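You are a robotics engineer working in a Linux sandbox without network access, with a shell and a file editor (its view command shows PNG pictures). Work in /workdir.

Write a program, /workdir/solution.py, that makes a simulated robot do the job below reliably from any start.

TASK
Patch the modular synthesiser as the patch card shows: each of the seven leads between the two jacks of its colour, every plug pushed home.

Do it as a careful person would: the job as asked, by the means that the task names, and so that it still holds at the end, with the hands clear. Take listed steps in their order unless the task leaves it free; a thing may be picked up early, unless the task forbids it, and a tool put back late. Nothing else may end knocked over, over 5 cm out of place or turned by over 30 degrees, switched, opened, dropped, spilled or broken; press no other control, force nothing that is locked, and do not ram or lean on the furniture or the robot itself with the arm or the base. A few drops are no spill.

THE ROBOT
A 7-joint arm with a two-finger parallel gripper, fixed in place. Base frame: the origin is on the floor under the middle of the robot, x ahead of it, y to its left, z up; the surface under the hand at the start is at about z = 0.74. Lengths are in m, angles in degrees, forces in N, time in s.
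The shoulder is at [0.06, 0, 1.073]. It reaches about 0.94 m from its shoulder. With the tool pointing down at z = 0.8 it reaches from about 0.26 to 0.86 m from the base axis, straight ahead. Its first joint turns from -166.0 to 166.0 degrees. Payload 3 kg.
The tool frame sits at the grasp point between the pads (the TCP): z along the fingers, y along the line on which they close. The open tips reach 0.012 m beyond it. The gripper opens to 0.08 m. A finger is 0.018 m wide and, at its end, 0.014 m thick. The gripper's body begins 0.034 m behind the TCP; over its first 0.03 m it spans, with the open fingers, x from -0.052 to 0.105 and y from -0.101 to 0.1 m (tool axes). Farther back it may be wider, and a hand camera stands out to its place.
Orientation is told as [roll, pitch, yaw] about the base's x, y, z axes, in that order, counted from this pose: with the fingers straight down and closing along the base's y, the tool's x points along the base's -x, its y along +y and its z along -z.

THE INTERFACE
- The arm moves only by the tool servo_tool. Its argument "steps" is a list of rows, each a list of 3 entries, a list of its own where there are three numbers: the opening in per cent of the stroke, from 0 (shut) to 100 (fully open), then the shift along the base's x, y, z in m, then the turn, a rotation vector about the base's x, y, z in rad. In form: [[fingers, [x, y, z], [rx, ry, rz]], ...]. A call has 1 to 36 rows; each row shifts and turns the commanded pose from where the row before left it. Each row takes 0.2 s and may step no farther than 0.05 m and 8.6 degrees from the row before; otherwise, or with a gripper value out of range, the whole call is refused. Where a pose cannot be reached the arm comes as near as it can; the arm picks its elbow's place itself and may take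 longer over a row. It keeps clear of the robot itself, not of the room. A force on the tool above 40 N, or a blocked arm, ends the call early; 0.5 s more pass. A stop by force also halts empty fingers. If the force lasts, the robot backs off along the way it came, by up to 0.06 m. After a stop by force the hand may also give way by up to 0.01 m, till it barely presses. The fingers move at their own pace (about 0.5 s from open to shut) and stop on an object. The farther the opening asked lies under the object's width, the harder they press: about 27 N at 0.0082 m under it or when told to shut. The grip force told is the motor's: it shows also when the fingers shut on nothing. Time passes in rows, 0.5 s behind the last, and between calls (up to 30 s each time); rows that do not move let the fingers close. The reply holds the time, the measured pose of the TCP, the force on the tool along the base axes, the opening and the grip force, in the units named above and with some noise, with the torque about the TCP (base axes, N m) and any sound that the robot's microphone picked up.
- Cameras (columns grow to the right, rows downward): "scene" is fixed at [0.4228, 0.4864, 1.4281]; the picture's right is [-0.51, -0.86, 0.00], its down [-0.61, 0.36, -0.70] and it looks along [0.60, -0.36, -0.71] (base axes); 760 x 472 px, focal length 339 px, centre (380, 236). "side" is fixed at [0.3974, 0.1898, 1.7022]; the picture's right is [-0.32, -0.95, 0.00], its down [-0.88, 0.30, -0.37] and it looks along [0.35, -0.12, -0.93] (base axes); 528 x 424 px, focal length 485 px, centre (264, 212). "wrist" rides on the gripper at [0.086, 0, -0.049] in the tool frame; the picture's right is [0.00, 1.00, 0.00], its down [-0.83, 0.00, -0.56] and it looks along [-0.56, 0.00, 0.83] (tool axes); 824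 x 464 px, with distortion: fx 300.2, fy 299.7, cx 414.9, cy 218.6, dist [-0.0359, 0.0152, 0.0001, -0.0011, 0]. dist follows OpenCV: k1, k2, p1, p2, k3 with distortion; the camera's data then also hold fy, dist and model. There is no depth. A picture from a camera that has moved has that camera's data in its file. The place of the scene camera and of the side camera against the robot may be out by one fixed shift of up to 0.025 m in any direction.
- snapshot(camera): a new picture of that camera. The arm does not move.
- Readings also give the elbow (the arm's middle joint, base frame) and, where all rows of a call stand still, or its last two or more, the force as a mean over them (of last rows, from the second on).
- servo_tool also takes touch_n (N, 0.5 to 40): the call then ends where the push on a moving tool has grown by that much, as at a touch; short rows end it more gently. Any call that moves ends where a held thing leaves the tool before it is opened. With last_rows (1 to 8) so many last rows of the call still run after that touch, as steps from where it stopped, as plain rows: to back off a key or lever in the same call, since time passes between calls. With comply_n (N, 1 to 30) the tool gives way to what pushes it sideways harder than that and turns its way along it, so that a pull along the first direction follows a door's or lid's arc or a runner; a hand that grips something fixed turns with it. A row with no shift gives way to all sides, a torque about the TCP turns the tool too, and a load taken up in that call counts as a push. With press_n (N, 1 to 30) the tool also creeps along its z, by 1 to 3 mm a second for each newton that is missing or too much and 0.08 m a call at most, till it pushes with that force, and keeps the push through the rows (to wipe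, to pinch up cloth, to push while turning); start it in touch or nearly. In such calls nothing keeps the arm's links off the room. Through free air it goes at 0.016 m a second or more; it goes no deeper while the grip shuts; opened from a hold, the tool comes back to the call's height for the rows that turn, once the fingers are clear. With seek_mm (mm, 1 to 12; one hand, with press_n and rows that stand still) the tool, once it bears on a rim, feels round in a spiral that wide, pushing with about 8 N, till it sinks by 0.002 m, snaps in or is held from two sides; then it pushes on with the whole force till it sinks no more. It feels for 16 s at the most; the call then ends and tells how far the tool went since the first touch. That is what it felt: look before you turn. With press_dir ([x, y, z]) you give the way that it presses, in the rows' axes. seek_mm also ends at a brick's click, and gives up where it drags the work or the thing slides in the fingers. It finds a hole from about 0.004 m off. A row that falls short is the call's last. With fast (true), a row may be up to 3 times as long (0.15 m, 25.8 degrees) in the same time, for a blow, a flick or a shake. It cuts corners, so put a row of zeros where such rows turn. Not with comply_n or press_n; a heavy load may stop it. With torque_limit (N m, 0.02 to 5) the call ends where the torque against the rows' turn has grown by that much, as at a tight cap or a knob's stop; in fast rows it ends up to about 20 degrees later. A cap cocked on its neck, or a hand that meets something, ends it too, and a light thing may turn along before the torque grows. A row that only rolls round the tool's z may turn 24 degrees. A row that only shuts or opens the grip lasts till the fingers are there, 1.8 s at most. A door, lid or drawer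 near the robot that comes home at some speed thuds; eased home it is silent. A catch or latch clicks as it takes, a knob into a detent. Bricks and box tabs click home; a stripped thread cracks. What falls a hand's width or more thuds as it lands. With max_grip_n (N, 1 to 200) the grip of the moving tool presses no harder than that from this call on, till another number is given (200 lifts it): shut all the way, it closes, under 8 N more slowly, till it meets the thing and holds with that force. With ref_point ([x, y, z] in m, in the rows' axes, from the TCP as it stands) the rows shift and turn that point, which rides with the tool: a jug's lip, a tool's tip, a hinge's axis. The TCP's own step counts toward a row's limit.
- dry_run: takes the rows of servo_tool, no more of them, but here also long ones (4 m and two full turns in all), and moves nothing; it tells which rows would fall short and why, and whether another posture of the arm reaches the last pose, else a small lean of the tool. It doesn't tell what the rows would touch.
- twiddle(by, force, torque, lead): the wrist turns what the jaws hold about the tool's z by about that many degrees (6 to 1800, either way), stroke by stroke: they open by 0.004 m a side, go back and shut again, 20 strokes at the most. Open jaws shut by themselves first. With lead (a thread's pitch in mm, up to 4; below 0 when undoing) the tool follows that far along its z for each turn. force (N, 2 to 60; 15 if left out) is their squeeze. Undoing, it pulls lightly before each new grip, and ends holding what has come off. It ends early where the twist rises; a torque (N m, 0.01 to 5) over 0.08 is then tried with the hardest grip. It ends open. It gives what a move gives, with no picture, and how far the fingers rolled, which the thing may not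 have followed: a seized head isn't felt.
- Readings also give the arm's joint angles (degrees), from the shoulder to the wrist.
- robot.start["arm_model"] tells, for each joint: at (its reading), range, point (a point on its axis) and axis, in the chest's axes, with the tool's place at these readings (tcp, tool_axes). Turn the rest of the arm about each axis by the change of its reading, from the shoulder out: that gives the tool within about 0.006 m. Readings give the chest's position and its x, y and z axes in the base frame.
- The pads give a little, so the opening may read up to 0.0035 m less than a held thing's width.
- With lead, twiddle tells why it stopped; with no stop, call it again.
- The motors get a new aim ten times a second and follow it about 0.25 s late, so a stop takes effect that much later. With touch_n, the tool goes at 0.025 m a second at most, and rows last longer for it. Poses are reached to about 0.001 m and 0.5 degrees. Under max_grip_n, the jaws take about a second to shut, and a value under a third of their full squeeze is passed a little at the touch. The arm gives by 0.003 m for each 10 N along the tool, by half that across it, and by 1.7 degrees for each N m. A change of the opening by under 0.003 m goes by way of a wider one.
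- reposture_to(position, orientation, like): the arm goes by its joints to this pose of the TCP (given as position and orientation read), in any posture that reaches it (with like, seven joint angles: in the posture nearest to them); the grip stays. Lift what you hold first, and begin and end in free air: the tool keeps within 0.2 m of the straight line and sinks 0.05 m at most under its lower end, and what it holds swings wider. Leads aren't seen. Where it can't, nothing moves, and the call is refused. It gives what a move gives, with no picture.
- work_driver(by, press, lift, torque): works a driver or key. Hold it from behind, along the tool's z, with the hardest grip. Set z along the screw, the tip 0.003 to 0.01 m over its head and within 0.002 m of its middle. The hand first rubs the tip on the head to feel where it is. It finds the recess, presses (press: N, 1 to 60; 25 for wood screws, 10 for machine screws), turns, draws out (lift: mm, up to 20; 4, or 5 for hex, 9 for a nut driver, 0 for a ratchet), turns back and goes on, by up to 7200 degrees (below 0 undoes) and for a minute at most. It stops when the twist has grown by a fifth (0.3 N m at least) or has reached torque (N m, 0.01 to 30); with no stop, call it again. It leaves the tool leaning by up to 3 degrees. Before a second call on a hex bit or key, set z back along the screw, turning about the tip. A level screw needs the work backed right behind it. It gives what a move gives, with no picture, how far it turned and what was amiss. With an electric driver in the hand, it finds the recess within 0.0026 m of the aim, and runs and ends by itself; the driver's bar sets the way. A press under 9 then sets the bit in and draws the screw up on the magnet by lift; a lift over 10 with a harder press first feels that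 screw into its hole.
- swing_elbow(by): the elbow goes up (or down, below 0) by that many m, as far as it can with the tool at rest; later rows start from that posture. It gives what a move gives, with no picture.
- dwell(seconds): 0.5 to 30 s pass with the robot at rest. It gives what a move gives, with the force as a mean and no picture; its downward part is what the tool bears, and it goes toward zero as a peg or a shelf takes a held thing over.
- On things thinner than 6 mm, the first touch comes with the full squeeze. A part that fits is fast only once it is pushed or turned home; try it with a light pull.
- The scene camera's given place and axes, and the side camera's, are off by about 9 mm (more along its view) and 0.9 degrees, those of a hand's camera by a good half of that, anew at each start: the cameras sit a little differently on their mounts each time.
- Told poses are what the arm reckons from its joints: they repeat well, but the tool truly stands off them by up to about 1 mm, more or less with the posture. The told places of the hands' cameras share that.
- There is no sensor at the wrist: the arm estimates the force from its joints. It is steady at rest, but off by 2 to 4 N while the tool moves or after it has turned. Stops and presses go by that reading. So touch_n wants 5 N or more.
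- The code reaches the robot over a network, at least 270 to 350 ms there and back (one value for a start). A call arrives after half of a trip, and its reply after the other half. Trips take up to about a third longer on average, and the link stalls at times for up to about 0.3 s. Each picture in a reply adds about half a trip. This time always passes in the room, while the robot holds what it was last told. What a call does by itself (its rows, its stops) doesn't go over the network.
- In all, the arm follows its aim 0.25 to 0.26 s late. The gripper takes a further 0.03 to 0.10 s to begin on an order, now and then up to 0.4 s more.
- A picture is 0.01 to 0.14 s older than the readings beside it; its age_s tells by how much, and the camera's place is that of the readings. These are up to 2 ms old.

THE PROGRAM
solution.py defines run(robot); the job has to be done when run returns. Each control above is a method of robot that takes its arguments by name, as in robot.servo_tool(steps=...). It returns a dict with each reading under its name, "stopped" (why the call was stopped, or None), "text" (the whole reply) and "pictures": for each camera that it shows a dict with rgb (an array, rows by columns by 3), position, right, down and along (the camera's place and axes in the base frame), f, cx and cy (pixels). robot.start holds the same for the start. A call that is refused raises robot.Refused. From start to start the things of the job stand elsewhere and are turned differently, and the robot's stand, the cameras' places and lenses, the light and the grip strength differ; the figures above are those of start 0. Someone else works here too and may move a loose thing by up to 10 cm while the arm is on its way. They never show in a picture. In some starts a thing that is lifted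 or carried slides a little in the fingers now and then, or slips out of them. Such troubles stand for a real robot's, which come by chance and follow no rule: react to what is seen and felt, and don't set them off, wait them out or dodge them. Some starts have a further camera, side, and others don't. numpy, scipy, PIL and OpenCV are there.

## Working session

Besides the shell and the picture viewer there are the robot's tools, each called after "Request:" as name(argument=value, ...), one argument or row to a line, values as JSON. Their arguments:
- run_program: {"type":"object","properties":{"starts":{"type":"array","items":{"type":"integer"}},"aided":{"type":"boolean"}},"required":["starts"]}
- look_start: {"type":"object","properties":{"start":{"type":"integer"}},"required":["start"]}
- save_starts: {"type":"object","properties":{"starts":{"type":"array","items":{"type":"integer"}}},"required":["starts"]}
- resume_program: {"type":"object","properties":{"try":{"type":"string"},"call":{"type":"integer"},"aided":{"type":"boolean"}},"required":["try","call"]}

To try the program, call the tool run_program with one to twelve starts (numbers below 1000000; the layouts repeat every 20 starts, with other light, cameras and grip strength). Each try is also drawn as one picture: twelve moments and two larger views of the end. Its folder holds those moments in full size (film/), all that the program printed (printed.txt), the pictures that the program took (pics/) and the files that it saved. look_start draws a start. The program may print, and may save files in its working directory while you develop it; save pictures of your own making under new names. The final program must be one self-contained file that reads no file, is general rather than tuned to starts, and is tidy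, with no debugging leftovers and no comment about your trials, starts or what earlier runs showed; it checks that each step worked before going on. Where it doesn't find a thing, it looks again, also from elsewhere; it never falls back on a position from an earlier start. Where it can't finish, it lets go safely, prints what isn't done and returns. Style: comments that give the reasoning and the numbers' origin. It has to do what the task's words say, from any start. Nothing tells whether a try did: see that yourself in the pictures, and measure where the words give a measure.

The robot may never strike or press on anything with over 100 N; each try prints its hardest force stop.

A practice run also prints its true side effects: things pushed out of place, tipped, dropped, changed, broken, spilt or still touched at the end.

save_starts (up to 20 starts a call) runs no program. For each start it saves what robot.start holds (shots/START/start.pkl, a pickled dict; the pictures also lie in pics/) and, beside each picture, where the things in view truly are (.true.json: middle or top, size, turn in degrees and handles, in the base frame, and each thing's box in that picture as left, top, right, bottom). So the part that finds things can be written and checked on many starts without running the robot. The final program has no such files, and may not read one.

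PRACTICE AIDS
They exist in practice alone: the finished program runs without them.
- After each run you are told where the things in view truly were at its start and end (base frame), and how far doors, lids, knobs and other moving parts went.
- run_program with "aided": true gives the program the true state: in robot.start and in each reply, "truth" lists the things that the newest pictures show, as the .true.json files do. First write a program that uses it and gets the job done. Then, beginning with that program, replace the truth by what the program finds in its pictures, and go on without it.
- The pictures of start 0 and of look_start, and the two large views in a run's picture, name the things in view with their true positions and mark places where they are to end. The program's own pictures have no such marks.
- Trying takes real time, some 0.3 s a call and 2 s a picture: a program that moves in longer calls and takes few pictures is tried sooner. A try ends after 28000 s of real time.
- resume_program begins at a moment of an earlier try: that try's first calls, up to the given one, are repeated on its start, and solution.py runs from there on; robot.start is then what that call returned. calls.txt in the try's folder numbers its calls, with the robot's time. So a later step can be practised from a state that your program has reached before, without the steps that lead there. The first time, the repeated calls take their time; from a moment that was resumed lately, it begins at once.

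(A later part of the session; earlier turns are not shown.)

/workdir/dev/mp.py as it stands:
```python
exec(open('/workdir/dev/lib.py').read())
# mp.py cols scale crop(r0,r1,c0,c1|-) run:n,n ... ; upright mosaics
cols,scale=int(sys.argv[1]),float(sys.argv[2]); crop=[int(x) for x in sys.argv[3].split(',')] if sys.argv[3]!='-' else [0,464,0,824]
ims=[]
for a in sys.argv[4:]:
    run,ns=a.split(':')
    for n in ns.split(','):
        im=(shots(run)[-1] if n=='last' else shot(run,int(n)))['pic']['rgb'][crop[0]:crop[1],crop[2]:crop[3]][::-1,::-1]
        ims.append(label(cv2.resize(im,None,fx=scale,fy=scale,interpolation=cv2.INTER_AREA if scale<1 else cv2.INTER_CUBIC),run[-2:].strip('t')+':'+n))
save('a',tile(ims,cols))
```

Request:
run_program(
  starts=[100,101,102,104,105,108,109,110,111,117,119,120],
  aided=false,
)

```text
start 100: the program ran to its end; ended at 1132 s after 613 calls; force stops 0; side effects: none; picture: runs/029_start100/film.png
truly, at the start (base frame, m): red modular lead middle [0.846, 0.308, 0.743]; red patch plug middle [0.843, 0.199, 0.745], turned 166.0 degrees; red patch plug middle [0.884, 0.206, 0.745], turned 171.0 degrees; blue modular lead middle [0.76, 0.361, 0.743]; blue patch plug middle [0.731, 0.257, 0.745], turned 5.0 degrees; blue patch plug middle [0.772, 0.253, 0.745], turned 155.0 degrees; pink modular lead middle [0.652, 0.361, 0.743]; pink patch plug middle [0.61, 0.261, 0.745], turned -1.0 degrees; pink patch plug middle [0.651, 0.252, 0.745], turned 148.0 degrees; yellow modular lead middle [0.504, 0.236, 0.743]; yellow patch plug middle [0.448, 0.144, 0.745], turned -10.0 degrees; yellow patch plug middle [0.487, 0.129, 0.745], turned 45.0 degrees; green modular lead middle [0.798, -0.346, 0.743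]; green patch plug middle [0.772, -0.241, 0.745], turned 170.0 degrees; green patch plug middle [0.814, -0.239, 0.745], turned 28.0 degrees; orange modular lead middle [0.694, -0.343, 0.743]
truly, at the end (base frame, m): red modular lead middle [0.698, 0.127, 0.824]; red patch plug middle [0.625, 0.153, 0.801], turned -129.0 degrees; red patch plug middle [0.683, 0.051, 0.801], turned 154.0 degrees; blue modular lead middle [0.699, -0.022, 0.824]; blue patch plug middle [0.65, 0.043, 0.801], turned -138.0 degrees; blue patch plug middle [0.696, -0.003, 0.801], turned 26.0 degrees; pink modular lead middle [0.75, -0.086, 0.849]; pink patch plug middle [0.681, -0.093, 0.802], turned 28.0 degrees; pink patch plug middle [0.727, -0.14, 0.801], turned 11.0 degrees; yellow modular lead middle [0.71, 0.083, 0.828]; yellow patch plug middle [0.638, 0.098, 0.801], turned -153.0 degrees; yellow patch plug middle [0.689, 0.024, 0.801], turned -14.0 degrees; green modular lead middle [0.718, 0.043, 0.849]; green patch plug middle [0.644, 0.071, 0.801], turned 13.0 degrees; green patch plug middle [0.702, -0.031, 0.801], turned 7.0 degrees; orange modular lead middle [0.701, 0.045, 0.858]
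MISHAP red no plug stands out between the pads
seated 14 set()
END wall 1406 calls 613

start 101: the program ran to its end; ended at 3223 s after 1834 calls; force stops 0; side effects: none; picture: runs/029_start101/film.png
truly, at the start (base frame, m): red modular lead middle [0.862, 0.247, 0.743]; red patch plug middle [0.841, 0.141, 0.745], turned 157.0 degrees; red patch plug middle [0.882, 0.141, 0.745], turned 161.0 degrees; blue modular lead middle [0.694, 0.293, 0.743]; blue patch plug middle [0.708, 0.186, 0.745], turned 29.0 degrees; blue patch plug middle [0.748, 0.199, 0.745], turned 178.0 degrees; pink modular lead middle [0.558, 0.207, 0.743]; pink patch plug middle [0.547, 0.103, 0.745], turned 14.0 degrees; pink patch plug middle [0.583, 0.1, 0.745], turned 173.0 degrees; yellow modular lead middle [0.487, 0.216, 0.743]; yellow patch plug middle [0.445, 0.115, 0.745], turned 10.0 degrees; yellow patch plug middle [0.484, 0.108, 0.745], turned 29.0 degrees; green modular lead middle [0.728, -0.424, 0.744]; green patch plug middle [0.754, -0.309, 0.745], turned 80.0 degrees; green patch plug middle [0.793, -0.349, 0.745], turned -16.0 degrees; orange modular lead middle [0.701, -0.459, 0.743]
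truly, at the end (base frame, m): red modular lead middle [0.687, 0.046, 0.831]; red patch plug middle [0.683, 0.083, 0.801], turned -155.0 degrees; blue modular lead middle [0.712, -0.106, 0.819]; blue patch plug middle [0.679, -0.029, 0.801], turned 179.0 degrees; blue patch plug middle [0.711, -0.086, 0.801], turned 28.0 degrees; pink modular lead middle [0.745, -0.182, 0.836]; pink patch plug middle [0.674, -0.168, 0.801], turned 4.0 degrees; pink patch plug middle [0.706, -0.226, 0.801], turned -29.0 degrees; yellow modular lead middle [0.746, -0.006, 0.827]; yellow patch plug middle [0.682, 0.027, 0.801], turned 179.0 degrees; yellow patch plug middle [0.712, -0.058, 0.801], turned -27.0 degrees; green modular lead middle [0.745, -0.046, 0.849]; green patch plug middle [0.68, -0.001, 0.801], turned -5.0 degrees; green patch plug middle [0.71, -0.113, 0.802], turned 12.0 degrees; orange modular lead middle [0.686, -0.013, 0.848]; orange patch plug middle [0.683, 0.055, 0.801], turned -146.0 degrees
MISHAP purple the plug did not go into its jack
MISHAP purple the plug has slid between the pads
MISHAP purple the plug did not go into its jack
MISHAP purple the plug did not go into its jack
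MISHAP purple the plug has given way between the pads
MISHAP purple the plug did not go into its jack
MISHAP purple the plug has given way between the pads
MISHAP purple the plug has given way between the paEND wall 5085 calls 1832

start 102: the program ran to its end; ended at 857 s after 461 calls; force stops 0; side effects: none; picture: runs/029_start102/film.png
truly, at the start (base frame, m): red modular lead middle [0.76, 0.265, 0.743]; red patch plug middle [0.734, 0.16, 0.745], turned 154.0 degrees; red patch plug middle [0.776, 0.157, 0.745], turned 158.0 degrees; blue modular lead middle [0.647, 0.258, 0.743]; blue patch plug middle [0.652, 0.15, 0.745], turned 24.0 degrees; blue patch plug middle [0.693, 0.16, 0.745], turned 174.0 degrees; pink modular lead middle [0.513, 0.215, 0.743]; pink patch plug middle [0.473, 0.115, 0.745], turned -1.0 degrees; pink patch plug middle [0.514, 0.107, 0.745], turned 149.0 degrees; yellow modular lead middle [0.374, 0.202, 0.743]; yellow patch plug middle [0.383, 0.094, 0.745], turned 26.0 degrees; yellow patch plug middle [0.424, 0.105, 0.745], turned 80.0 degrees; green modular lead middle [0.731, -0.474, 0.743]; green patch plug middle [0.702, -0.37, 0.745], turned 171.0 degrees; green patch plug middle [0.744, -0.367, 0.745], turned 29.0 degrees; orange modular lead middle [0.634, -0.453, 0.743]
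truly, at the end (base frame, m): red modular lead middle [0.664, 0.025, 0.826]; red patch plug middle [0.591, 0.056, 0.802], turned -142.0 degrees; red patch plug middle [0.646, -0.047, 0.801], turned -45.0 degrees; blue modular lead middle [0.666, -0.121, 0.823]; blue patch plug middle [0.656, -0.102, 0.801], turned 25.0 degrees; pink modular lead middle [0.711, -0.186, 0.855]; pink patch plug middle [0.684, -0.239, 0.801], turned -178.0 degrees; pink patch plug middle [0.639, -0.191, 0.801], turned -137.0 degrees; yellow modular lead middle [0.677, -0.014, 0.843]; yellow patch plug middle [0.651, -0.074, 0.802], turned 153.0 degrees; yellow patch plug middle [0.602, 0.002, 0.801], turned -167.0 degrees; green modular lead middle [0.68, -0.055, 0.851]; green patch plug middle [0.607, -0.026, 0.801], turned 12.0 degrees; green patch plug middle [0.662, -0.129, 0.802], turned 27.0 degrees; orange modular lead middle [0.663, -0.052, 0.862]; orange patch plug middle [0.596, 0.029, 0.801], turned 29.0 degrees
seated 14 set()
END wall 1137 calls 461

start 104: the program ran to its end; ended at 1035 s after 560 calls; force stops 0; side effects: none; picture: runs/029_start104/film.png
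truly, at the start (base frame, m): red modular lead middle [0.808, 0.378, 0.743]; red patch plug middle [0.786, 0.271, 0.745], turned 156.0 degrees; red patch plug middle [0.828, 0.271, 0.745], turned 161.0 degrees; blue modular lead middle [0.717, 0.354, 0.743]; blue patch plug middle [0.714, 0.245, 0.745], turned 19.0 degrees; blue patch plug middle [0.755, 0.252, 0.745], turned 169.0 degrees; pink modular lead middle [0.636, 0.372, 0.743]; pink patch plug middle [0.606, 0.267, 0.745], turned 5.0 degrees; pink patch plug middle [0.648, 0.264, 0.745], turned 155.0 degrees; yellow modular lead middle [0.57, 0.386, 0.743]; yellow patch plug middle [0.533, 0.284, 0.745], turned 2.0 degrees; yellow patch plug middle [0.574, 0.278, 0.745], turned 56.0 degrees; green modular lead middle [0.792, -0.365, 0.743]; green patch plug middle [0.777, -0.258, 0.745], turned 164.0 degrees; green patch plug middle [0.819, -0.26, 0.745], turned 22.0 degrees; orange modular lead middle [0.68, -0.339, 0.743]
truly, at the end (base frame, m): red modular lead middle [0.728, 0.115, 0.82]; red patch plug middle [0.672, 0.155, 0.802], turned -143.0 degrees; blue modular lead middle [0.747, 0.027, 0.842]; blue patch plug middle [0.709, -0.012, 0.801], turned 123.0 degrees; blue patch plug middle [0.674, 0.043, 0.802], turned -156.0 degrees; pink modular lead middle [0.745, -0.125, 0.841]; pink patch plug middle [0.676, -0.097, 0.801], turned -144.0 degrees; pink patch plug middle [0.711, -0.152, 0.801], turned -168.0 degrees; yellow modular lead middle [0.743, 0.07, 0.831]; yellow patch plug middle [0.708, 0.016, 0.801], turned 142.0 degrees; yellow patch plug middle [0.673, 0.099, 0.801], turned -172.0 degrees; green modular lead middle [0.741, 0.03, 0.849]; green patch plug middle [0.673, 0.071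, 0.801], turned 18.0 degrees; green patch plug middle [0.709, -0.04, 0.803], turned -23.0 degrees; orange modular lead middle [0.725, 0.035, 0.857]; orange patch plug middle [0.672, 0.127, 0.801], turned 7.0 degrees
MISHAP blue the plug has slid between the pads
seated 14 set()
END wall 1299 calls 560

start 105: the program ran to its end; ended at 5802 s after 3414 calls; force stops 12, the hardest at 64 N; side effects: none; picture: runs/029_start105/film.png
truly, at the start (base frame, m): red modular lead middle [0.795, 0.332, 0.743]; red patch plug middle [0.746, 0.235, 0.745], turned 141.0 degrees; red patch plug middle [0.786, 0.223, 0.745], turned 145.0 degrees; blue modular lead middle [0.651, 0.313, 0.743]; blue patch plug middle [0.651, 0.205, 0.745], turned 21.0 degrees; blue patch plug middle [0.692, 0.213, 0.745], turned 171.0 degrees; pink modular lead middle [0.516, 0.248, 0.743]; pink patch plug middle [0.49, 0.143, 0.745], turned 7.0 degrees; pink patch plug middle [0.532, 0.14, 0.745], turned 157.0 degrees; yellow modular lead middle [0.409, 0.268, 0.743]; yellow patch plug middle [0.406, 0.16, 0.745], turned 20.0 degrees; yellow patch plug middle [0.447, 0.166, 0.745], turned 74.0 degrees; green modular lead middle [0.768, -0.384, 0.743]; green patch plug middle [0.739, -0.28, 0.745], turned 172.0 degrees; green patch plug middle [0.78, -0.276, 0.745], turned 30.0 degrees; orange modular lead middle [0.62, -0.398, 0.743]
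truly, at the end (base frame, m): red modular lead middle [0.615, 0.092, 0.815]; red patch plug middle [0.617, 0.126, 0.801], turned -143.0 degrees; red patch plug middle [0.641, 0.012, 0.801], turned 12.0 degrees; blue modular lead middle [0.551, 0.004, 0.774]; blue patch plug middle [0.637, -0.044, 0.803], turned 141.0 degrees; blue patch plug middle [0.467, 0.023, 0.758], turned 70.0 degrees; pink modular lead middle [0.659, -0.138, 0.846]; pink patch plug middle [0.596, -0.125, 0.801], turned -123.0 degrees; pink patch plug middle [0.625, -0.184, 0.801], turned -170.0 degrees; yellow modular lead middle [0.674, 0.036, 0.82]; yellow patch plug middle [0.639, -0.016, 0.801], turned 180.0 degrees; yellow patch plug middle [0.612, 0.07, 0.801], turned 161.0 degrees; green modular lead middle [0.6, 0.03, 0.846]; green patch plug middle [0.635, -0.072, 0.802], turned 63.0 degrees; green patch plug middle [0.61, 0.043, 0.801], turned 139.0 degrees; orange modular lead middle [0.667, -0.003, 0.837]
MISHAP blue the plug has slid between the pads
MISHAP blue the plug has given way between the pads
MISHAP blue the plug has given way between the pads
MISHAP blue the plug has given way between the pads
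MISHAP blue the plug has given way between the pads
MISHAP draped
MISHAP blue the plug did not go into its jack
MISHAP blue the fingers came down on something
MISHAP pop
MISHAP green the fingers caEND wall 11724 calls 3414

start 108: the program ran to its end; ended at 1448 s after 773 calls; force stops 0; side effects: none; picture: runs/029_start108/film.png
truly, at the start (base frame, m): red modular lead middle [0.727, 0.428, 0.744]; red patch plug middle [0.694, 0.325, 0.745], turned 173.0 degrees; red patch plug middle [0.735, 0.32, 0.745], turned 175.0 degrees; blue modular lead middle [0.735, 0.358, 0.743]; blue patch plug middle [0.714, 0.251, 0.745], turned 12.0 degrees; blue patch plug middle [0.756, 0.251, 0.745], turned 124.0 degrees; pink modular lead middle [0.552, 0.225, 0.743]; pink patch plug middle [0.516, 0.12, 0.745], turned 14.0 degrees; pink patch plug middle [0.557, 0.127, 0.745], turned 180.0 degrees; yellow modular lead middle [0.552, 0.343, 0.743]; yellow patch plug middle [0.483, 0.259, 0.745], turned -16.0 degrees; yellow patch plug middle [0.52, 0.239, 0.745], turned 141.0 degrees; green modular lead middle [0.758, -0.328, 0.743]; green patch plug middle [0.769, -0.215, 0.745], turned 48.0 degrees; green patch plug middle [0.812, -0.239, 0.745], turned 155.0 degrees; orange modular lead middle [0.72, -0.331, 0.744]
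truly, at the end (base frame, m): red modular lead middle [0.719, 0.116, 0.824]; red patch plug middle [0.666, 0.178, 0.801], turned -165.0 degrees; red patch plug middle [0.68, 0.062, 0.801], turned -38.0 degrees; blue modular lead middle [0.715, 0.04, 0.832]; blue patch plug middle [0.647, 0.068, 0.801], turned -147.0 degrees; blue patch plug middle [0.67, 0.007, 0.801], turned -133.0 degrees; pink modular lead middle [0.683, -0.096, 0.841]; pink patch plug middle [0.622, -0.07, 0.801], turned -168.0 degrees; pink patch plug middle [0.645, -0.131, 0.801], turned 12.0 degrees; yellow modular lead middle [0.721, 0.077, 0.832]; yellow patch plug middle [0.656, 0.123, 0.801], turned 178.0 degrees; yellow patch plug middle [0.675, 0.034, 0.801], turned 123.0 degrees; green modular lead middle [0.708, 0.043, 0.846]; green patch plug middle [0.651, 0.095, 0.801], turned -9.0 degrees; green patch plug middle [0.665, -0.021, 0.801], turned 8.0 degrees; orange modular lead middle [0.698, 0.045, 0.851]
seated 14 set()
END wall 1754 calls 773

start 109: the program ran to its end; ended at 1399 s after 771 calls; force stops 0; side effects: none; picture: runs/029_start109/film.png
truly, at the start (base frame, m): red modular lead middle [0.802, 0.306, 0.743]; red patch plug middle [0.79, 0.199, 0.745], turned 84.0 degrees; red patch plug middle [0.832, 0.2, 0.745], turned 172.0 degrees; blue modular lead middle [0.755, 0.399, 0.743]; blue patch plug middle [0.713, 0.296, 0.745], turned 7.0 degrees; blue patch plug middle [0.745, 0.297, 0.745], turned 71.0 degrees; pink modular lead middle [0.664, 0.358, 0.743]; pink patch plug middle [0.624, 0.257, 0.745], turned 0.0 degrees; pink patch plug middle [0.666, 0.249, 0.745], turned 149.0 degrees; yellow modular lead middle [0.487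, 0.312, 0.743]; yellow patch plug middle [0.441, 0.214, 0.745], turned -3.0 degrees; yellow patch plug middle [0.482, 0.204, 0.745], turned 51.0 degrees; green modular lead middle [0.769, -0.353, 0.743]; green patch plug middle [0.746, -0.247, 0.745], turned 168.0 degrees; green patch plug middle [0.788, -0.246, 0.745], turned 25.0 degrees; orange modular lead middle [0.835, -0.251, 0.743]
truly, at the end (base frame, m): red modular lead middle [0.637, 0.143, 0.842]; red patch plug middle [0.633, 0.177, 0.801], turned -159.0 degrees; red patch plug middle [0.649, 0.061, 0.802], turned -39.0 degrees; blue modular lead middle [0.627, 0.007, 0.811]; blue patch plug middle [0.615, 0.066, 0.801], turned -151.0 degrees; blue patch plug middle [0.64, 0.005, 0.801], turned -31.0 degrees; pink modular lead middle [0.622, -0.141, 0.811]; pink patch plug middle [0.593, -0.072, 0.802], turned -158.0 degrees; pink patch plug middle [0.618, -0.133, 0.801], turned -2.0 degrees; yellow modular lead middle [0.688, 0.081, 0.836]; yellow patch plug middle [0.645, 0.033, 0.801], turned 138.0 degrees; yellow patch plug middle [0.624, 0.121, 0.801], turned 178.0 degrees; green modular lead middle [0.678, 0.044, 0.843]; green patch plug middle [0.62, 0.094, 0.802], turned 8.0 degrees; green patch plug middle [0.636, -0.022, 0.802], turned -12.0 degrees; orange modular lead middle [0.67, 0.048, 0.842]
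MISHAP blue the plug has given way between the pads
MISHAP blue the plug has given way between the pads
MISHAP orange the plug has given way between the pads
MISHAP in recover the arm fell short
MISHAP in recover the arm fell short
MISHAP in recover the arm fell short
MISHAP the arm fell short
MISHAP in recover the arm fell short
seated 14 set()
END wall 1864 calls 768

start 110: the program ran to its end; ended at 1213 s after 650 calls; force stops 0; side effects: none; picture: runs/029_start110/film.png
truly, at the start (base frame, m): red modular lead middle [0.782, -0.239, 0.743]; red patch plug middle [0.709, -0.324, 0.745], turned 108.0 degrees; red patch plug middle [0.748, -0.336, 0.745], turned 151.0 degrees; blue modular lead middle [0.789, -0.15, 0.744]; blue patch plug middle [0.706, -0.219, 0.745], turned -41.0 degrees; blue patch plug middle [0.733, -0.243, 0.745], turned -41.0 degrees; pink modular lead middle [0.766, -0.095, 0.743]; pink patch plug middle [0.662, -0.141, 0.745], turned 1.0 degrees; pink patch plug middle [0.69, -0.16, 0.745], turned -49.0 degrees; yellow modular lead middle [0.637, -0.021, 0.743]; yellow patch plug middle [0.557, -0.095, 0.745], turned -26.0 degrees; yellow patch plug middle [0.591, -0.12, 0.745], turned 29.0 degrees; green modular lead middle [0.422, -0.718, 0.743]; green patch plug middle [0.508, -0.653, 0.745], turned 103.0 degrees; green patch plug middle [0.527, -0.69, 0.745], turned -40.0 degrees; orange modular lead middle [0.258, -0.619, 0.743]
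truly, at the end (base frame, m): red modular lead middle [0.591, -0.284, 0.826]; red patch plug middle [0.524, -0.306, 0.802], turned 84.0 degrees; red patch plug middle [0.579, -0.203, 0.801], turned 147.0 degrees; blue modular lead middle [0.441, -0.314, 0.806]; blue patch plug middle [0.5, -0.282, 0.801], turned 173.0 degrees; blue patch plug middle [0.485, -0.346, 0.801], turned -147.0 degrees; pink modular lead middle [0.444, -0.437, 0.848]; pink patch plug middle [0.401, -0.382, 0.801], turned -32.0 degrees; pink patch plug middle [0.386, -0.445, 0.801], turned -84.0 degrees; yellow modular lead middle [0.568, -0.313, 0.838]; yellow patch plug middle [0.539, -0.243, 0.801], turned 154.0 degrees; yellow patch plug middle [0.504, -0.326, 0.801], turned -69.0 degrees; green modular lead middle [0.537, -0.338, 0.851]; green patch plug middle [0.52, -0.262, 0.801], turned -34.0 degrees; green patch plug middle [0.465, -0.365, 0.801], turned -36.0 degrees; orange modular lead middle [0.513, -0.324, 0.859]
MISHAP blue the plug has given way between the pads
MISHAP blue the plug has given way between the pads
seated 14 set()
END wall 1492 calls 650

start 111: the program ran to its end; ended at 1212 s after 628 calls; force stops 0; side effects: none; picture: runs/029_start111/film.png
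truly, at the start (base frame, m): red modular lead middle [0.805, 0.28, 0.744]; red patch plug middle [0.825, 0.179, 0.745], turned -156.0 degrees; red patch plug middle [0.869, 0.187, 0.745], turned -154.0 degrees; blue modular lead middle [0.796, 0.332, 0.744]; blue patch plug middle [0.741, 0.237, 0.745], turned -70.0 degrees; blue patch plug middle [0.777, 0.228, 0.745], turned -69.0 degrees; pink modular lead middle [0.696, 0.332, 0.743]; pink patch plug middle [0.65, 0.233, 0.745], turned -4.0 degrees; pink patch plug middle [0.69, 0.223, 0.745], turned 146.0 degrees; yellow modular lead middle [0.435, 0.249, 0.743]; yellow patch plug middle [0.446, 0.141, 0.745], turned 28.0 degrees; yellow patch plug middle [0.486, 0.154, 0.745], turned 82.0 degrees; green modular lead middle [0.776, -0.369, 0.743]; green patch plug middle [0.754, -0.262, 0.745], turned 167.0 degrees; green patch plug middle [0.796, -0.262, 0.745], turned 25.0 degrees; orange modular lead middle [0.624, -0.381, 0.743]
truly, at the end (base frame, m): red modular lead middle [0.69, 0.074, 0.835]; red patch plug middle [0.653, 0.009, 0.801], turned 156.0 degrees; red patch plug middle [0.628, 0.123, 0.801], turned 179.0 degrees; blue modular lead middle [0.634, -0.064, 0.826]; blue patch plug middle [0.619, 0.011, 0.801], turned -156.0 degrees; blue patch plug middle [0.649, -0.047, 0.802], turned 7.0 degrees; pink modular lead middle [0.674, -0.131, 0.863]; pink patch plug middle [0.608, -0.128, 0.801], turned -152.0 degrees; pink patch plug middle [0.638, -0.187, 0.802], turned -136.0 degrees; yellow modular lead middle [0.692, 0.034, 0.846]; yellow patch plug middle [0.651, -0.019, 0.802], turned 139.0 degrees; yellow patch plug middle [0.624, 0.067, 0.801], turned -163.0 degrees; green modular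 lead middle [0.684, -0.011, 0.855]; green patch plug middle [0.621, 0.039, 0.802], turned 14.0 degrees; green patch plug middle [0.646, -0.075, 0.801], turned -2.0 degrees; orange modular lead middle [0.669, -0.001, 0.863]
MISHAP draped
seated 14 set()
END wall 1613 calls 628

start 117: the program ran to its end; ended at 1345 s after 740 calls; force stops 0; side effects: none; picture: runs/029_start117/film.png
truly, at the start (base frame, m): red modular lead middle [0.824, 0.302, 0.743]; red patch plug middle [0.836, 0.194, 0.745], turned 174.0 degrees; red patch plug middle [0.876, 0.206, 0.745], turned 179.0 degrees; blue modular lead middle [0.741, 0.354, 0.743]; blue patch plug middle [0.713, 0.249, 0.745], turned 6.0 degrees; blue patch plug middle [0.755, 0.246, 0.745], turned 159.0 degrees; pink modular lead middle [0.595, 0.275, 0.743]; pink patch plug middle [0.562, 0.169, 0.745], turned 9.0 degrees; pink patch plug middle [0.603, 0.172, 0.745], turned 173.0 degrees; yellow modular lead middle [0.555, 0.345, 0.743]; yellow patch plug middle [0.515, 0.244, 0.745], turned 1.0 degrees; yellow patch plug middle [0.557, 0.237, 0.745], turned 57.0 degrees; green modular lead middle [0.79, -0.391, 0.743]; green patch plug middle [0.762, -0.286, 0.745], turned 171.0 degrees; green patch plug middle [0.804, -0.283, 0.745], turned 29.0 degrees; orange modular lead middle [0.643, -0.368, 0.743]
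truly, at the end (base frame, m): red modular lead middle [0.668, 0.086, 0.824]; red patch plug middle [0.689, 0.123, 0.801], turned -138.0 degrees; red patch plug middle [0.713, 0.009, 0.801], turned -110.0 degrees; blue modular lead middle [0.746, -0.009, 0.838]; blue patch plug middle [0.68, 0.011, 0.802], turned -157.0 degrees; blue patch plug middle [0.709, -0.047, 0.802], turned -18.0 degrees; pink modular lead middle [0.739, -0.153, 0.854]; pink patch plug middle [0.698, -0.187, 0.802], turned 163.0 degrees; pink patch plug middle [0.669, -0.128, 0.801], turned -165.0 degrees; yellow modular lead middle [0.743, 0.043, 0.828]; yellow patch plug middle [0.684, 0.067, 0.802], turned -172.0 degrees; yellow patch plug middle [0.711, -0.019, 0.801], turned -23.0 degrees; green modular lead middle [0.745, -0.009, 0.849]; green patch plug middle [0.682, 0.039, 0.801], turned -4.0 degrees; green patch plug middle [0.707, -0.075, 0.802], turned -5.0 degrees; orange modular lead middle [0.685, 0.022, 0.824]
MISHAP orange the plug has given way between the pads
seated 14 set()
END wall 1685 calls 740

start 119: the program ran to its end; ended at 1340 s after 716 calls; force stops 1, the hardest at 40 N; side effects: none; picture: runs/029_start119/film.png
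truly, at the start (base frame, m): red modular lead middle [0.77, 0.269, 0.743]; red patch plug middle [0.742, 0.164, 0.745], turned 153.0 degrees; red patch plug middle [0.783, 0.161, 0.745], turned 157.0 degrees; blue modular lead middle [0.66, 0.258, 0.743]; blue patch plug middle [0.649, 0.15, 0.745], turned 15.0 degrees; blue patch plug middle [0.691, 0.154, 0.745], turned 165.0 degrees; pink modular lead middle [0.586, 0.262, 0.743]; pink patch plug middle [0.555, 0.159, 0.745], turned 4.0 degrees; pink patch plug middle [0.596, 0.154, 0.745], turned 154.0 degrees; yellow modular lead middle [0.464, 0.281, 0.743]; yellow patch plug middle [0.47, 0.173, 0.745], turned 24.0 degrees; yellow patch plug middle [0.51, 0.183, 0.745], turned 79.0 degrees; green modular lead middle [0.717, -0.446, 0.743]; green patch plug middle [0.697, -0.34, 0.745], turned 167.0 degrees; green patch plug middle [0.739, -0.34, 0.745], turned 24.0 degrees; orange modular lead middle [0.65, -0.471, 0.743]
truly, at the end (base frame, m): red modular lead middle [0.649, 0.019, 0.835]; red patch plug middle [0.607, -0.04, 0.801], turned 144.0 degrees; red patch plug middle [0.592, 0.076, 0.801], turned 164.0 degrees; blue modular lead middle [0.539, -0.085, 0.812]; blue patch plug middle [0.573, -0.035, 0.801], turned -160.0 degrees; blue patch plug middle [0.598, -0.096, 0.802], turned -74.0 degrees; pink modular lead middle [0.614, -0.21, 0.841]; pink patch plug middle [0.55, -0.173, 0.802], turned -155.0 degrees; pink patch plug middle [0.575, -0.233, 0.801], turned -178.0 degrees; yellow modular lead middle [0.648, -0.019, 0.845]; yellow patch plug middle [0.602, -0.068, 0.801], turned 152.0 degrees; yellow patch plug middle [0.582, 0.02, 0.801], turned 170.0 degrees; green modular lead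 middle [0.635, -0.057, 0.851]; green patch plug middle [0.578, -0.007, 0.802], turned 7.0 degrees; green patch plug middle [0.593, -0.123, 0.801], turned -10.0 degrees; orange modular lead middle [0.618, -0.051, 0.859]
MISHAP blue the plug has given way between the pads
MISHAP pink no plug stands out between the pads
seated 14 set()
END wall 1665 calls 716

start 120: the program ran to its end; ended at 1308 s after 684 calls; force stops 0; side effects: none; picture: runs/029_start120/film.png
truly, at the start (base frame, m): red modular lead middle [0.846, 0.308, 0.743]; red patch plug middle [0.843, 0.2, 0.745], turned 166.0 degrees; red patch plug middle [0.884, 0.207, 0.745], turned 171.0 degrees; blue modular lead middle [0.76, 0.362, 0.743]; blue patch plug middle [0.731, 0.257, 0.745], turned 5.0 degrees; blue patch plug middle [0.772, 0.254, 0.745], turned 155.0 degrees; pink modular lead middle [0.652, 0.361, 0.743]; pink patch plug middle [0.61, 0.261, 0.745], turned -1.0 degrees; pink patch plug middle [0.651, 0.253, 0.745], turned 148.0 degrees; yellow modular lead middle [0.504, 0.237, 0.743]; yellow patch plug middle [0.448, 0.144, 0.745], turned -10.0 degrees; yellow patch plug middle [0.487, 0.129, 0.745], turned 45.0 degrees; green modular lead middle [0.798, -0.346, 0.743]; green patch plug middle [0.772, -0.241, 0.745], turned 170.0 degrees; green patch plug middle [0.814, -0.239, 0.745], turned 28.0 degrees; orange modular lead middle [0.695, -0.343, 0.743]
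truly, at the end (base frame, m): red modular lead middle [0.699, 0.123, 0.823]; red patch plug middle [0.625, 0.153, 0.801], turned -141.0 degrees; red patch plug middle [0.683, 0.051, 0.801], turned -61.0 degrees; blue modular lead middle [0.715, 0.063, 0.847]; blue patch plug middle [0.65, 0.044, 0.801], turned -133.0 degrees; blue patch plug middle [0.696, -0.003, 0.801], turned -43.0 degrees; pink modular lead middle [0.754, -0.088, 0.854]; pink patch plug middle [0.727, -0.14, 0.801], turned -179.0 degrees; pink patch plug middle [0.681, -0.093, 0.801], turned -135.0 degrees; yellow modular lead middle [0.712, 0.089, 0.834]; yellow patch plug middle [0.638, 0.098, 0.801], turned -147.0 degrees; yellow patch plug middle [0.689, 0.024, 0.802], turned -23.0 degrees; green modular lead middle [0.717, 0.043, 0.855]; green patch plug middle [0.644, 0.071, 0.802], turned 14.0 degrees; green patch plug middle [0.702, -0.03, 0.801], turned -4.0 degrees; orange modular lead middle [0.705, 0.048, 0.86]
MISHAP blue no steady grip
MISHAP blue no steady grip
MISHAP blue no steady grip
MISHAP blue no steady grip
MISHAP blue no steady grip
seated 14 set()
END wall 1410 calls 683
```

```bash
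cd /workdir; for d in runs/029_*; do echo $d $(grep -c MISHAP $d/log.txt) $(tail -2 $d/log.txt | cut -c1-250); done; grep -h -B0 'given way' runs/029_*/log.txt | sort | uniq -c
```

```text
runs/029_start100 1 seated 14 set() All seven leads are patched as the card shows, and every plug is home.
runs/029_start101 8 seated 14 set() All seven leads are patched as the card shows, and every plug is home.
runs/029_start102 0 seated 14 set() All seven leads are patched as the card shows, and every plug is home.
runs/029_start104 1 seated 14 set() All seven leads are patched as the card shows, and every plug is home.
runs/029_start105 50 seated 13 set() Not done: the blue lead is not in both its jacks. The last trouble: stopped in row 4: the force on the tool passed its limit at 52 N (the readings are from after the stop); the commanded pose is now the measured one.
runs/029_start108 0 seated 14 set() All seven leads are patched as the card shows, and every plug is home.
runs/029_start109 8 seated 14 set() All seven leads are patched as the card shows, and every plug is home.
runs/029_start110 2 seated 14 set() All seven leads are patched as the card shows, and every plug is home.
runs/029_start111 1 seated 14 set() All seven leads are patched as the card shows, and every plug is home.
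runs/029_start117 1 seated 14 set() All seven leads are patched as the card shows, and every plug is home.
runs/029_start119 2 seated 14 set() All seven leads are patched as the card shows, and every plug is home.
runs/029_start120 5 seated 14 set() All seven leads are patched as the card shows, and every plug is home.
     18 --
     12 MISHAP blue the plug has given way between the pads
      2 MISHAP green the plug has given way between the pads
      2 MISHAP orange the plug has given way between the pads
      3 MISHAP purple the plug has given way between the pads
```

```bash
cd /workdir; for s in 109 110 117 119; do echo "--- $s"; grep -E '^(=====|held|poke|push|MISHAP|grip|fold)' runs/029_start$s/log.txt | grep -B9 'given way' | cut -c1-120; done
```

```text
--- 109
push -2 - 8.2 12 -1.0
push 4 - 5.6 12 3.0
push -4 - 5.6 11 -2.4
held blue 19.5 10.8 7.3 from 23.1 10.8 6.3
held blue 20.3 12.3 11.8 from 19.5 10.8 7.3
poke 1.9 -1.1 7.8 1 0
push 0 - 1.8 12 2.5
push 2 - -1.3 10 1.8
push -2 - -3.7 13 -1.7
MISHAP blue the plug has given way between the pads
===== blue 5
grip blue ready [ -27. -208.  -46.] [12. 45.  0.] 0.8
held blue 19.5 10.4 1.5 from 20.9 10.4 6.0
held blue 26.6 10.3 0.5 from 19.5 10.4 1.5
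poke 0 0 7.9 5 0
push 0 - -4.7 12 0.4
MISHAP blue the plug has given way between the pads
--
push -2 - 8.1 12 -1.5
push 4 - 5.9 13 2.4
push -4 - 6.0 12 -1.8
held orange 19.0 15.3 15.7 from 21.5 14.0 10.7
held orange 19.0 18.4 25.7 from 19.0 15.3 15.7
poke 1.9 -1.1 7.8 -1 6
push 0 - 2.4 11 1.3
push 2 - 0.6 12 2.8
push -2 - -5.7 10 -4.4
MISHAP orange the plug has given way between the pads
--- 110
push 0 - 3.5 9 -0.5
push 2 snap 0.4 10 0.8
===== blue 5
grip blue ready [ -77. -196.  -46.] [10. 30.  0.] 1.0
held blue 22.3 5.6 -7.0 from 23.5 5.1 -9.0
held blue 26.6 4.2 -9.5 from 22.3 5.6 -7.0
poke 0 0 6.6 3 8
push 0 - 1.1 4 0.3
push 2 - -3.0 8 0.3
MISHAP blue the plug has given way between the pads
===== blue 5
grip blue ready [ -16. -204.  -46.] [27. 30.  0.] 1.1
held blue 21.2 5.0 0.0 from 22.4 4.5 -9.0
held blue 37.3 5.3 1.0 from 21.2 5.0 0.0
poke 0 0 7.4 -3 0
push 0 - -14.6 4 1.6
MISHAP blue the plug has given way between the pads
--- 117
push 0 - 7.5 13 0.7
push 2 - 6.8 13 2.2
push -2 - 6.9 14 -0.7
push 4 - 6.1 13 1.9
push -4 - 6.2 12 -2.2
held orange 16.4 10.3 8.5 from 24.3 10.8 7.0
held orange 33.2 13.4 10.5 from 16.4 10.3 8.5
poke 0 2.2 7.3 -3 0
push 0 - -3.7 13 1.1
MISHAP orange the plug has given way between the pads
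--- 119
poke 0 0 3.3 -2 15
push 0 - 4.2 5 0.1
push 2 snap 0.5 6 0.3
===== blue 5
grip blue ready [ -82. -172.  -45.] [ 5. 30.  0.] 2.3
held blue 20.6 5.3 -2.5 from 22.4 4.9 -9.0
held blue 29.5 5.3 -1.5 from 20.6 5.3 -2.5
poke 0 0 8.2 -4 0
push 0 - -5.1 5 1.4
MISHAP blue the plug has given way between the pads
```

```bash
cd /workdir; for s in 109 110 117 119; do echo "--- $s"; grep -E '^(held|MISHAP)|snap wrist' runs/029_start$s/log.txt | grep -B4 'given way' | cut -c1-120 | tr '\n' ';'; echo; done
```

```text
--- 109
   #284 snap wrist ;held blue 19.5 10.8 7.3 from 23.1 10.8 6.3;   #286 snap wrist ;held blue 20.3 12.3 11.8 from 19.5 10.8 7.3;MISHAP blue the plug has given way between the pads;--;   #321 snap wrist ;held blue 19.5 10.4 1.5 from 20.9 10.4 6.0;   #325 snap wrist ;held blue 26.6 10.3 0.5 from 19.5 10.4 1.5;MISHAP blue the plug has given way between the pads;--;   #532 snap wrist ;held orange 19.0 15.3 15.7 from 21.5 14.0 10.7;   #534 snap wrist ;held orange 19.0 18.4 25.7 from 19.0 15.3 15.7;MISHAP orange the plug has given way between the pads;
--- 110
   #216 snap wrist ;held blue 22.3 5.6 -7.0 from 23.5 5.1 -9.0;   #220 snap wrist ;held blue 26.6 4.2 -9.5 from 22.3 5.6 -7.0;MISHAP blue the plug has given way between the pads;--;   #255 snap wrist ;held blue 21.2 5.0 0.0 from 22.4 4.5 -9.0;   #259 snap wrist ;held blue 37.3 5.3 1.0 from 21.2 5.0 0.0;MISHAP blue the plug has given way between the pads;
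--- 117
   #513 snap wrist ;held orange 16.4 10.3 8.5 from 24.3 10.8 7.0;   #515 snap wrist ;held orange 33.2 13.4 10.5 from 16.4 10.3 8.5;MISHAP orange the plug has given way between the pads;
--- 119
   #221 snap wrist ;held blue 20.6 5.3 -2.5 from 22.4 4.9 -9.0;   #225 snap wrist ;held blue 29.5 5.3 -1.5 from 20.6 5.3 -2.5;MISHAP blue the plug has given way between the pads;
```

```bash
cd /workdir; python3 dev/mp.py 4 1.6 40,330,290,540 029_start109:321,325 029_start110:216,220,255,259 029_start119:221,225 029_start117:513,515 029_start109:532,534
```

```text
(no output)
```

View /workdir/pics/a.png

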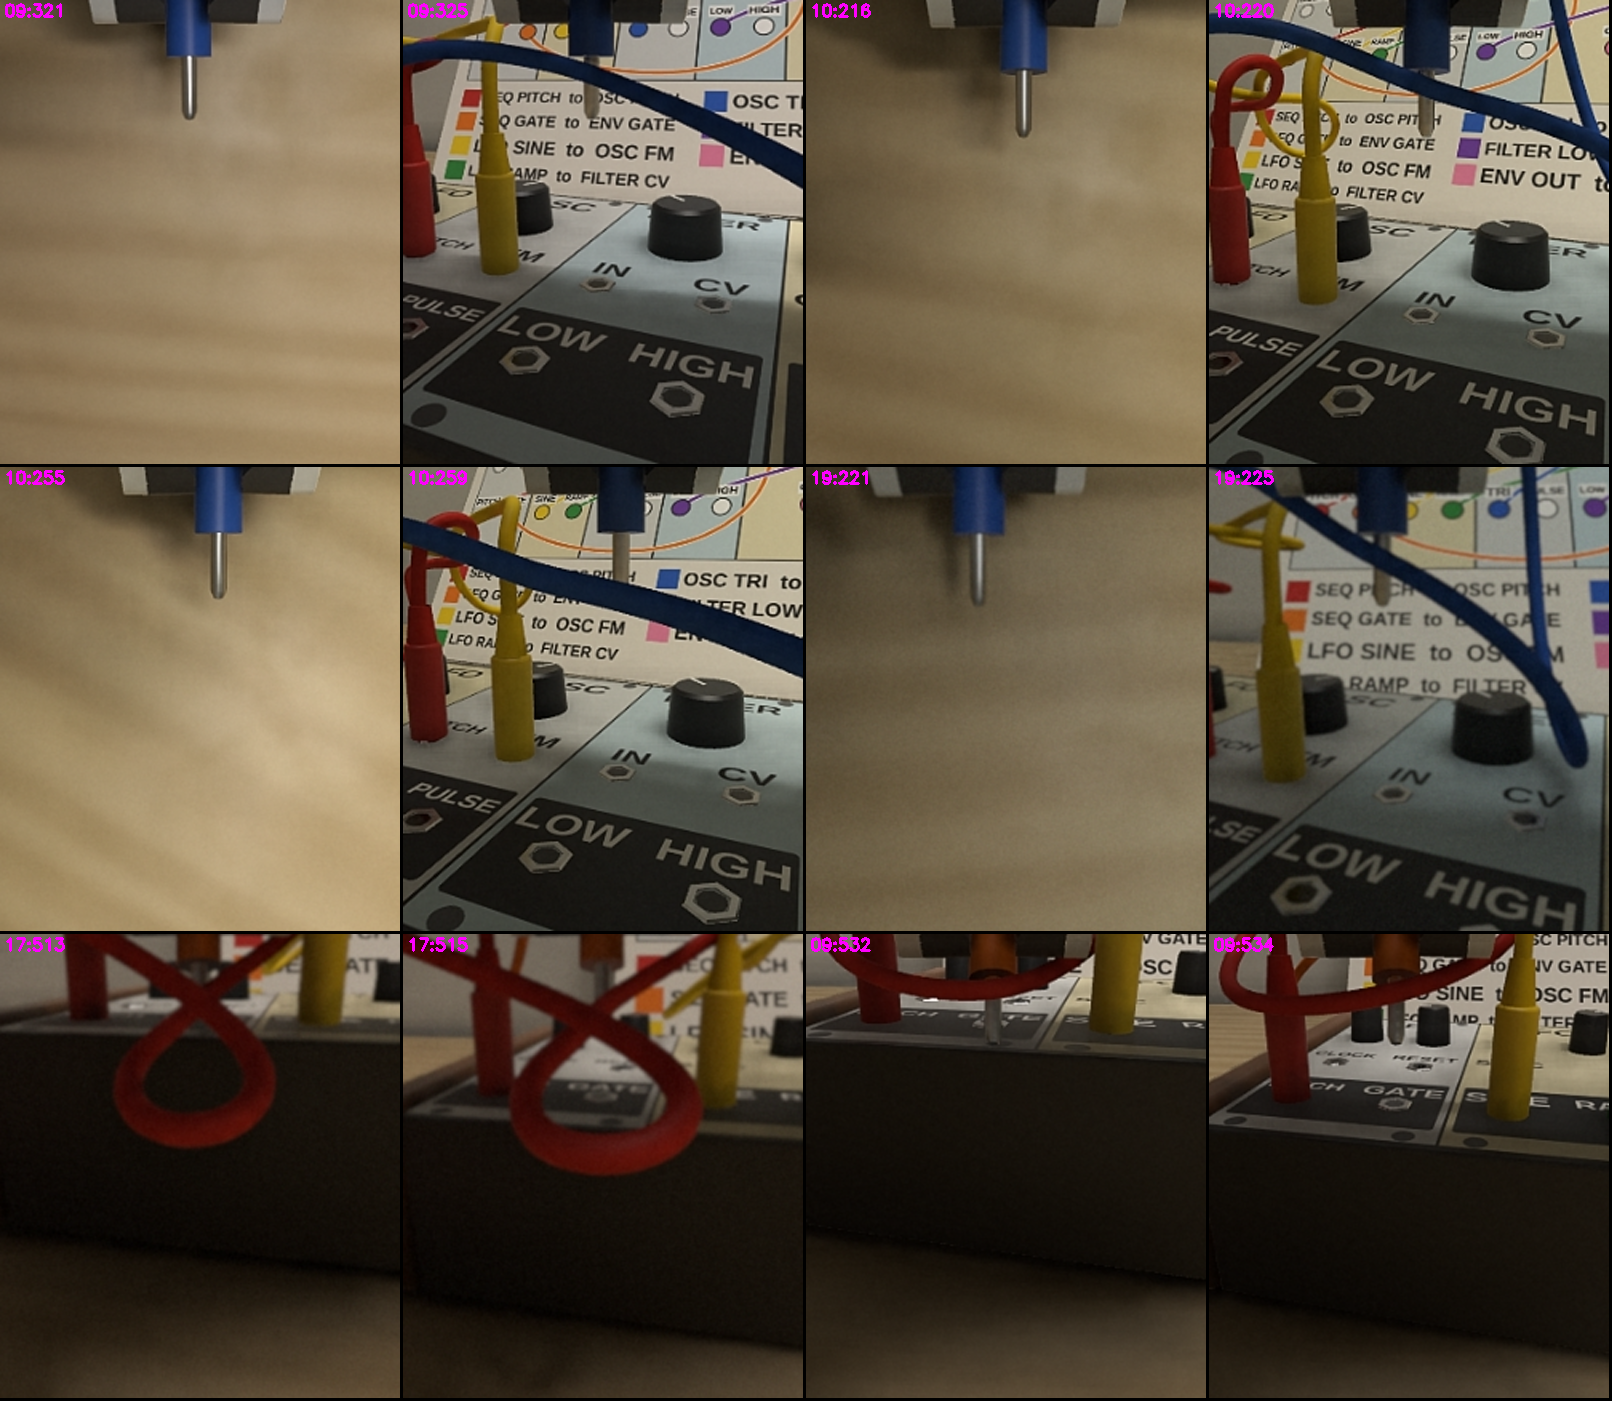

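```bash
cd /workdir; cat > dev/ev2.sh <<'E'
#!/bin/bash
# compact events, one line per step
awk '/snap wrist/{n=$1} /^=====/{printf "\n%s%s:", substr($2,1,3),$3} /^grip/{g=$0; gsub(/\. /," ",g); gsub(/\.\]/,"]",g); gsub(/ +/," ",g); gsub(/\[ /,"[",g); sub(/grip [a-z]+ /,"",g); printf " %s", g} /^held/{ if ($3=="unseen") printf " h%s?",n; else printf " h%s(%s,%s)",n,$3,$5} /^poke/{printf " P%s", $4} /^push/{printf " %s%s", ($3=="snap"?"S":"j"), ($2=="regrip"?"R":"") $4} /^(lay|lane|draw|look|rider|fold)/{printf " %s", $1} /^check/{printf " [%s]", $0} /^MISHAP/{printf " !%s", substr($0,8,48)}' /workdir/runs/$1/log.txt; echo
E
chmod +x dev/ev2.sh; dev/ev2.sh 029_start101 | sed -n '/^pur/,$p' | cut -c1-520
```

```text
pur10: cable [286 -122 -45] [-81 0 0] 6.9 lay
pur10: ready [172 -224 -45] [108 45 0] 0.5 h#490(19.3,0.0) lane h#496(18.5,-4.5) P0.2 h#501? P6.0 j3.9 j3.6 j3.6 j3.6 j3.6 h#511(19.7,2.4) jR2.7 h#518(18.6,0.0) P0.4 h#523(18.5,0.0) P6.5 j4.4 j4.0 j4.0 j3.5 j3.4 h#533(20.0,0.7) jR2.2 h#540(19.6,-3.5) P0.5 h#545(19.3,-4.0) P0.1 h#550(19.0,-4.5) P-0.3 h#555(19.5,-4.0) P5.0 j4.3 j4.0 j4.0 j3.8 j3.8 h#565(19.5,-1.6) jR3.9 h#572(19.7,2.0) P0.1 h#577(19.6,4.5) P-0.1 h#582(19.5,5.5) P-0.0 h#587(19.2,2.5) !purple the plug did not go into its jack lay [check 1.0 -1.5 0.0 -1
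pur10: ready [107 -206 -45] [91 45 0] 0.5 h#615(20.0,2.0) lane h#621(19.8,1.0) P6.5 j4.5 j3.6 j3.6 j3.5 j3.3 h#631(19.1,-0.4) jR4.1 h#638(21.5,1.0) P5.4 j3.8 j3.7 j3.7 j3.6 j3.8 h#648(24.6,2.9) jR0.7 h#655(15.3,-1.0) !purple the plug has slid between the pads lay [check 0.5 -1.0 0.0 -1.0 0.5 -1.0 1.0 -0.5 1.0 -0.5 - - - -]
pur10: ready [-170 -295 -45] [-53 45 0] 0.3 h#683(20.2,-1.0) lane h#689(19.8,-6.5) P0.3 h#694(20.1,-7.0) P6.1 j4.1 j4.0 j3.7 j3.4 j3.6 h#704(20.0,-0.5) jR3.8 h#711(19.5,3.5) P-0.2 h#716(19.4,3.5) P5.1 j4.2 j4.0 j4.0 j4.2 j4.3 h#726(19.7,4.7) jR4.4 h#733(20.4,1.0) P6.2 j4.1 j4.2 j4.1 j4.1 j4.1 h#743(20.5,-4.8) jR4.1 h#750(20.2,-0.5) P0.1 h#755(20.3,2.0) P6.1 j3.9 j4.1 j4.0 j4.0 j3.9 h#765(20.1,-0.1) jR4.4 h#772(21.2,1.5) P-0.1 h#777(21.3,1.0) P0.1 h#782(21.1,0.5) P-0.3 h#787(21.1,3.0) P-0.2 h#792(21.4,3.0) !purple t
pur10: ready [114 -225 -45] [99 45 0] 0.5 h#821(19.8,2.0) lane h#827(18.2,3.5) P6.3 j4.5 j4.5 j4.4 j4.5 j4.7 h#837(22.2,4.5) jR0.7 h#844(16.9,1.0) P6.7 j4.2 j3.7 j3.6 j3.6 j3.4 h#854(18.7,1.0) jR1.8 h#861(19.2,2.5) P-0.2 h#866(19.7,-0.5) P-0.0 h#871(19.5,1.0) P6.5 j4.1 j4.1 j4.1 j4.1 j4.1 h#881(19.2,0.7) jR4.3 h#888(20.0,2.5) P0.2 h#893(20.5,-2.5) P0.5 h#898(20.0,0.5) P-0.0 h#903(20.0,0.0) P-0.1 h#908(20.3,-2.5) P0.2 h#913(20.0,-1.0) P-0.2 h#918(20.5,0.0) !purple the plug did not go into its jack lay [check 1.0 -1.
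pur10: ready [-172 -301 -45] [-44 45 0] 0.2 h#946(20.7,0.0) lane h#952(20.6,-3.5) P-0.0 h#957(30.1,-3.0) P7.2 j-4.3 !purple the plug has given way between the pads lay [check 1.0 -1.0 0.0 -1.0 0.5 -1.0 1.0 -0.5 1.0 0.0 - - - -]
pur10: ready [111 -224 -45] [111 45 0] 0.6 h#991(19.9,2.5) lane h#997(18.7,1.0) P6.6 j5.0 j4.7 j4.6 j4.5 j4.5 h#1007(19.5,-3.4) jR3.8 h#1014(21.0,-1.5) P5.8 j3.9 j3.8 j3.9 j3.8 j3.8 h#1024(21.1,-1.1) jR3.9 h#1031(19.0,-0.5) P-0.1 h#1036(19.7,-2.5) P0.6 h#1041(19.5,-8.5) P0.7 h#1046(20.0,-8.0) P0.8 h#1051(19.6,-8.5) P1.0 h#1056(18.5,-3.0) P5.7 j4.8 j4.1 j4.0 j3.7 j3.6 h#1066(20.2,-6.2) jR2.3 h#1073(18.0,-5.0) P-0.2 h#1078(18.1,-5.5) P4.8 j4.1 j3.8 j3.7 j3.7 j3.5 h#1088(18.1,1.2) jR3.9 h#1095(18.6,6.0) P-0.5 h#1100(1
pur10: ready [-171 -304 -45] [-32 45 0] 0.2 h#1128(19.3,-0.5) lane fold h#1135(27.5,-2.0) P7.4 j-4.5 !purple the plug has given way between the pads lay [check 1.0 -1.5 0.0 -1.0 0.5 -1.5 1.0 -1.0 0.5 -0.5 - - - -]
pur10: ready [121 -232 -45] [97 45 0] 0.5 h#1168(19.8,1.5) lane h#1174(29.8,-2.0) P7.5 j-4.8 !purple the plug has given way between the pads lay [check 0.5 -1.0 0.0 -1.0 0.5 -1.5 1.0 -1.0 0.5 -0.5 - - - -]
pur10: ready [3 -197 -45] [178 30 0] 2.6 h#1208(24.8,-16.0) lane fold h#1217(23.5,-18.0) P2.9 j4.1 S0.4
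pur11: look
pur11: h#1249(21.0,1.5) lane h#1256(20.6,-3.0) P6.3 j5.7 j5.4 S1.1
pin11: cable [-199 -166 -45] [-68 0 0] 6.7 lay
pin11: ready [81 -296 -45] [30 45 0] 0.2 h#1297(20.1,0.5) lane h#1303(20.3,-2.0) P1.5 h#1308(20.1,-4.5) P6.9 S0.2
pin12: barrel [27 -143 -45] [14 -15 0] 3.9 draw
pin12: ready [92 -220 -45] [32 30 0] 1.2 h#1345(22.7,-15.5) fold h#1350(22.6,-15.0) P3.9 j1.9 S0.5 [check 1.0 -1.0 0.5 -0.5 1.0 3.0 1.5 -0.5 0.5 -0.5 - 0.0 1.5 0.5] [check 0.5 -1.0 0.0 -0.5 0.5 2.5 1.0 -1.0 0.5 -0.5 - 0.0 1.0 0.0]
pur13: look
pur13: h#1407(20.6,-1.0) lane h#1414(20.1,-4.0) P-0.0 h#1419(20.2,-3.5) P6.4 j4.4 S0.1
pur13: look
pur13: h#1449(20.8,-1.5) lane h#1456(20.8,-5.5) P0.1 h#1461(20.6,0.5) P-0.2 h#1466(21.1,-5.5) P0.1 h#1471(20.7,-0.5) P-0.1 h#1476(21.1,-1.5) P5.9 S0.7
pur13: look
pur13: h#1505(20.2,-0.5) lane h#1512(19.8,-2.5) P0.6 h#1517(20.5,-2.0) P6.1 j2.4 S0.3
pur13: look
pur13: h#1547(20.5,2.5) lane h#1554(20.8,-0.5) P6.6 S1.3
pur13: look
pur13: h#1583(19.3,-0.5) lane h#1590(19.5,-1.5) P5.8 S0.7
pur13: look
pur13: h#1619(20.7,0.5) lane h#1626(20.2,0.0) P5.9 S1.4 [check 0.5 -1.0 0.5 -1.0 1.0 -1.0 1.0 -1.0 0.5 0.0 - 0.0 1.0 0.0]
pur13: look
pur13: h#1663(21.0,-0.5) lane h#1670(20.7,-2.5) P0.5 h#1675(20.6,-2.5) P5.9 S0.5
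pur13: look
pur13: h#1704(21.8,-1.0) lane h#1711(21.3,-2.0) P-0.1 h#1716(21.5,3.0) P-0.1 h#1721(21.8,0.5) P0.7 h#1726(21.5,0.0) P0.3 h#1731(21.5,-3.0) P0.1 h#1736(21.8,-2.5) P0.1 h#1741(21.8,2.5) P6.3 j4.7 j4.4 j2.2 S1.1 h#1750(22.8,5.4) SR-0.0
pur13: barrel [10 -151 -45] [-52 -15 10] 4.7 draw
pur13: barrel [-16 -172 -45] [-40 0 0] 3.9 draw
pur13: ready [4 -211 -45] [-21 30 0] 1.1 h#1805(20.7,-14.5) h#1809(20.5,-17.0) P0.2 h#1814(20.3,-18.0) P2.8 S0.3 [check 1.0 -1.0 1.5 -0.5 1.0 -1.0 1.0 0.0 -3.0 0.0 1.0 -0.5 1.0 0.0]
```

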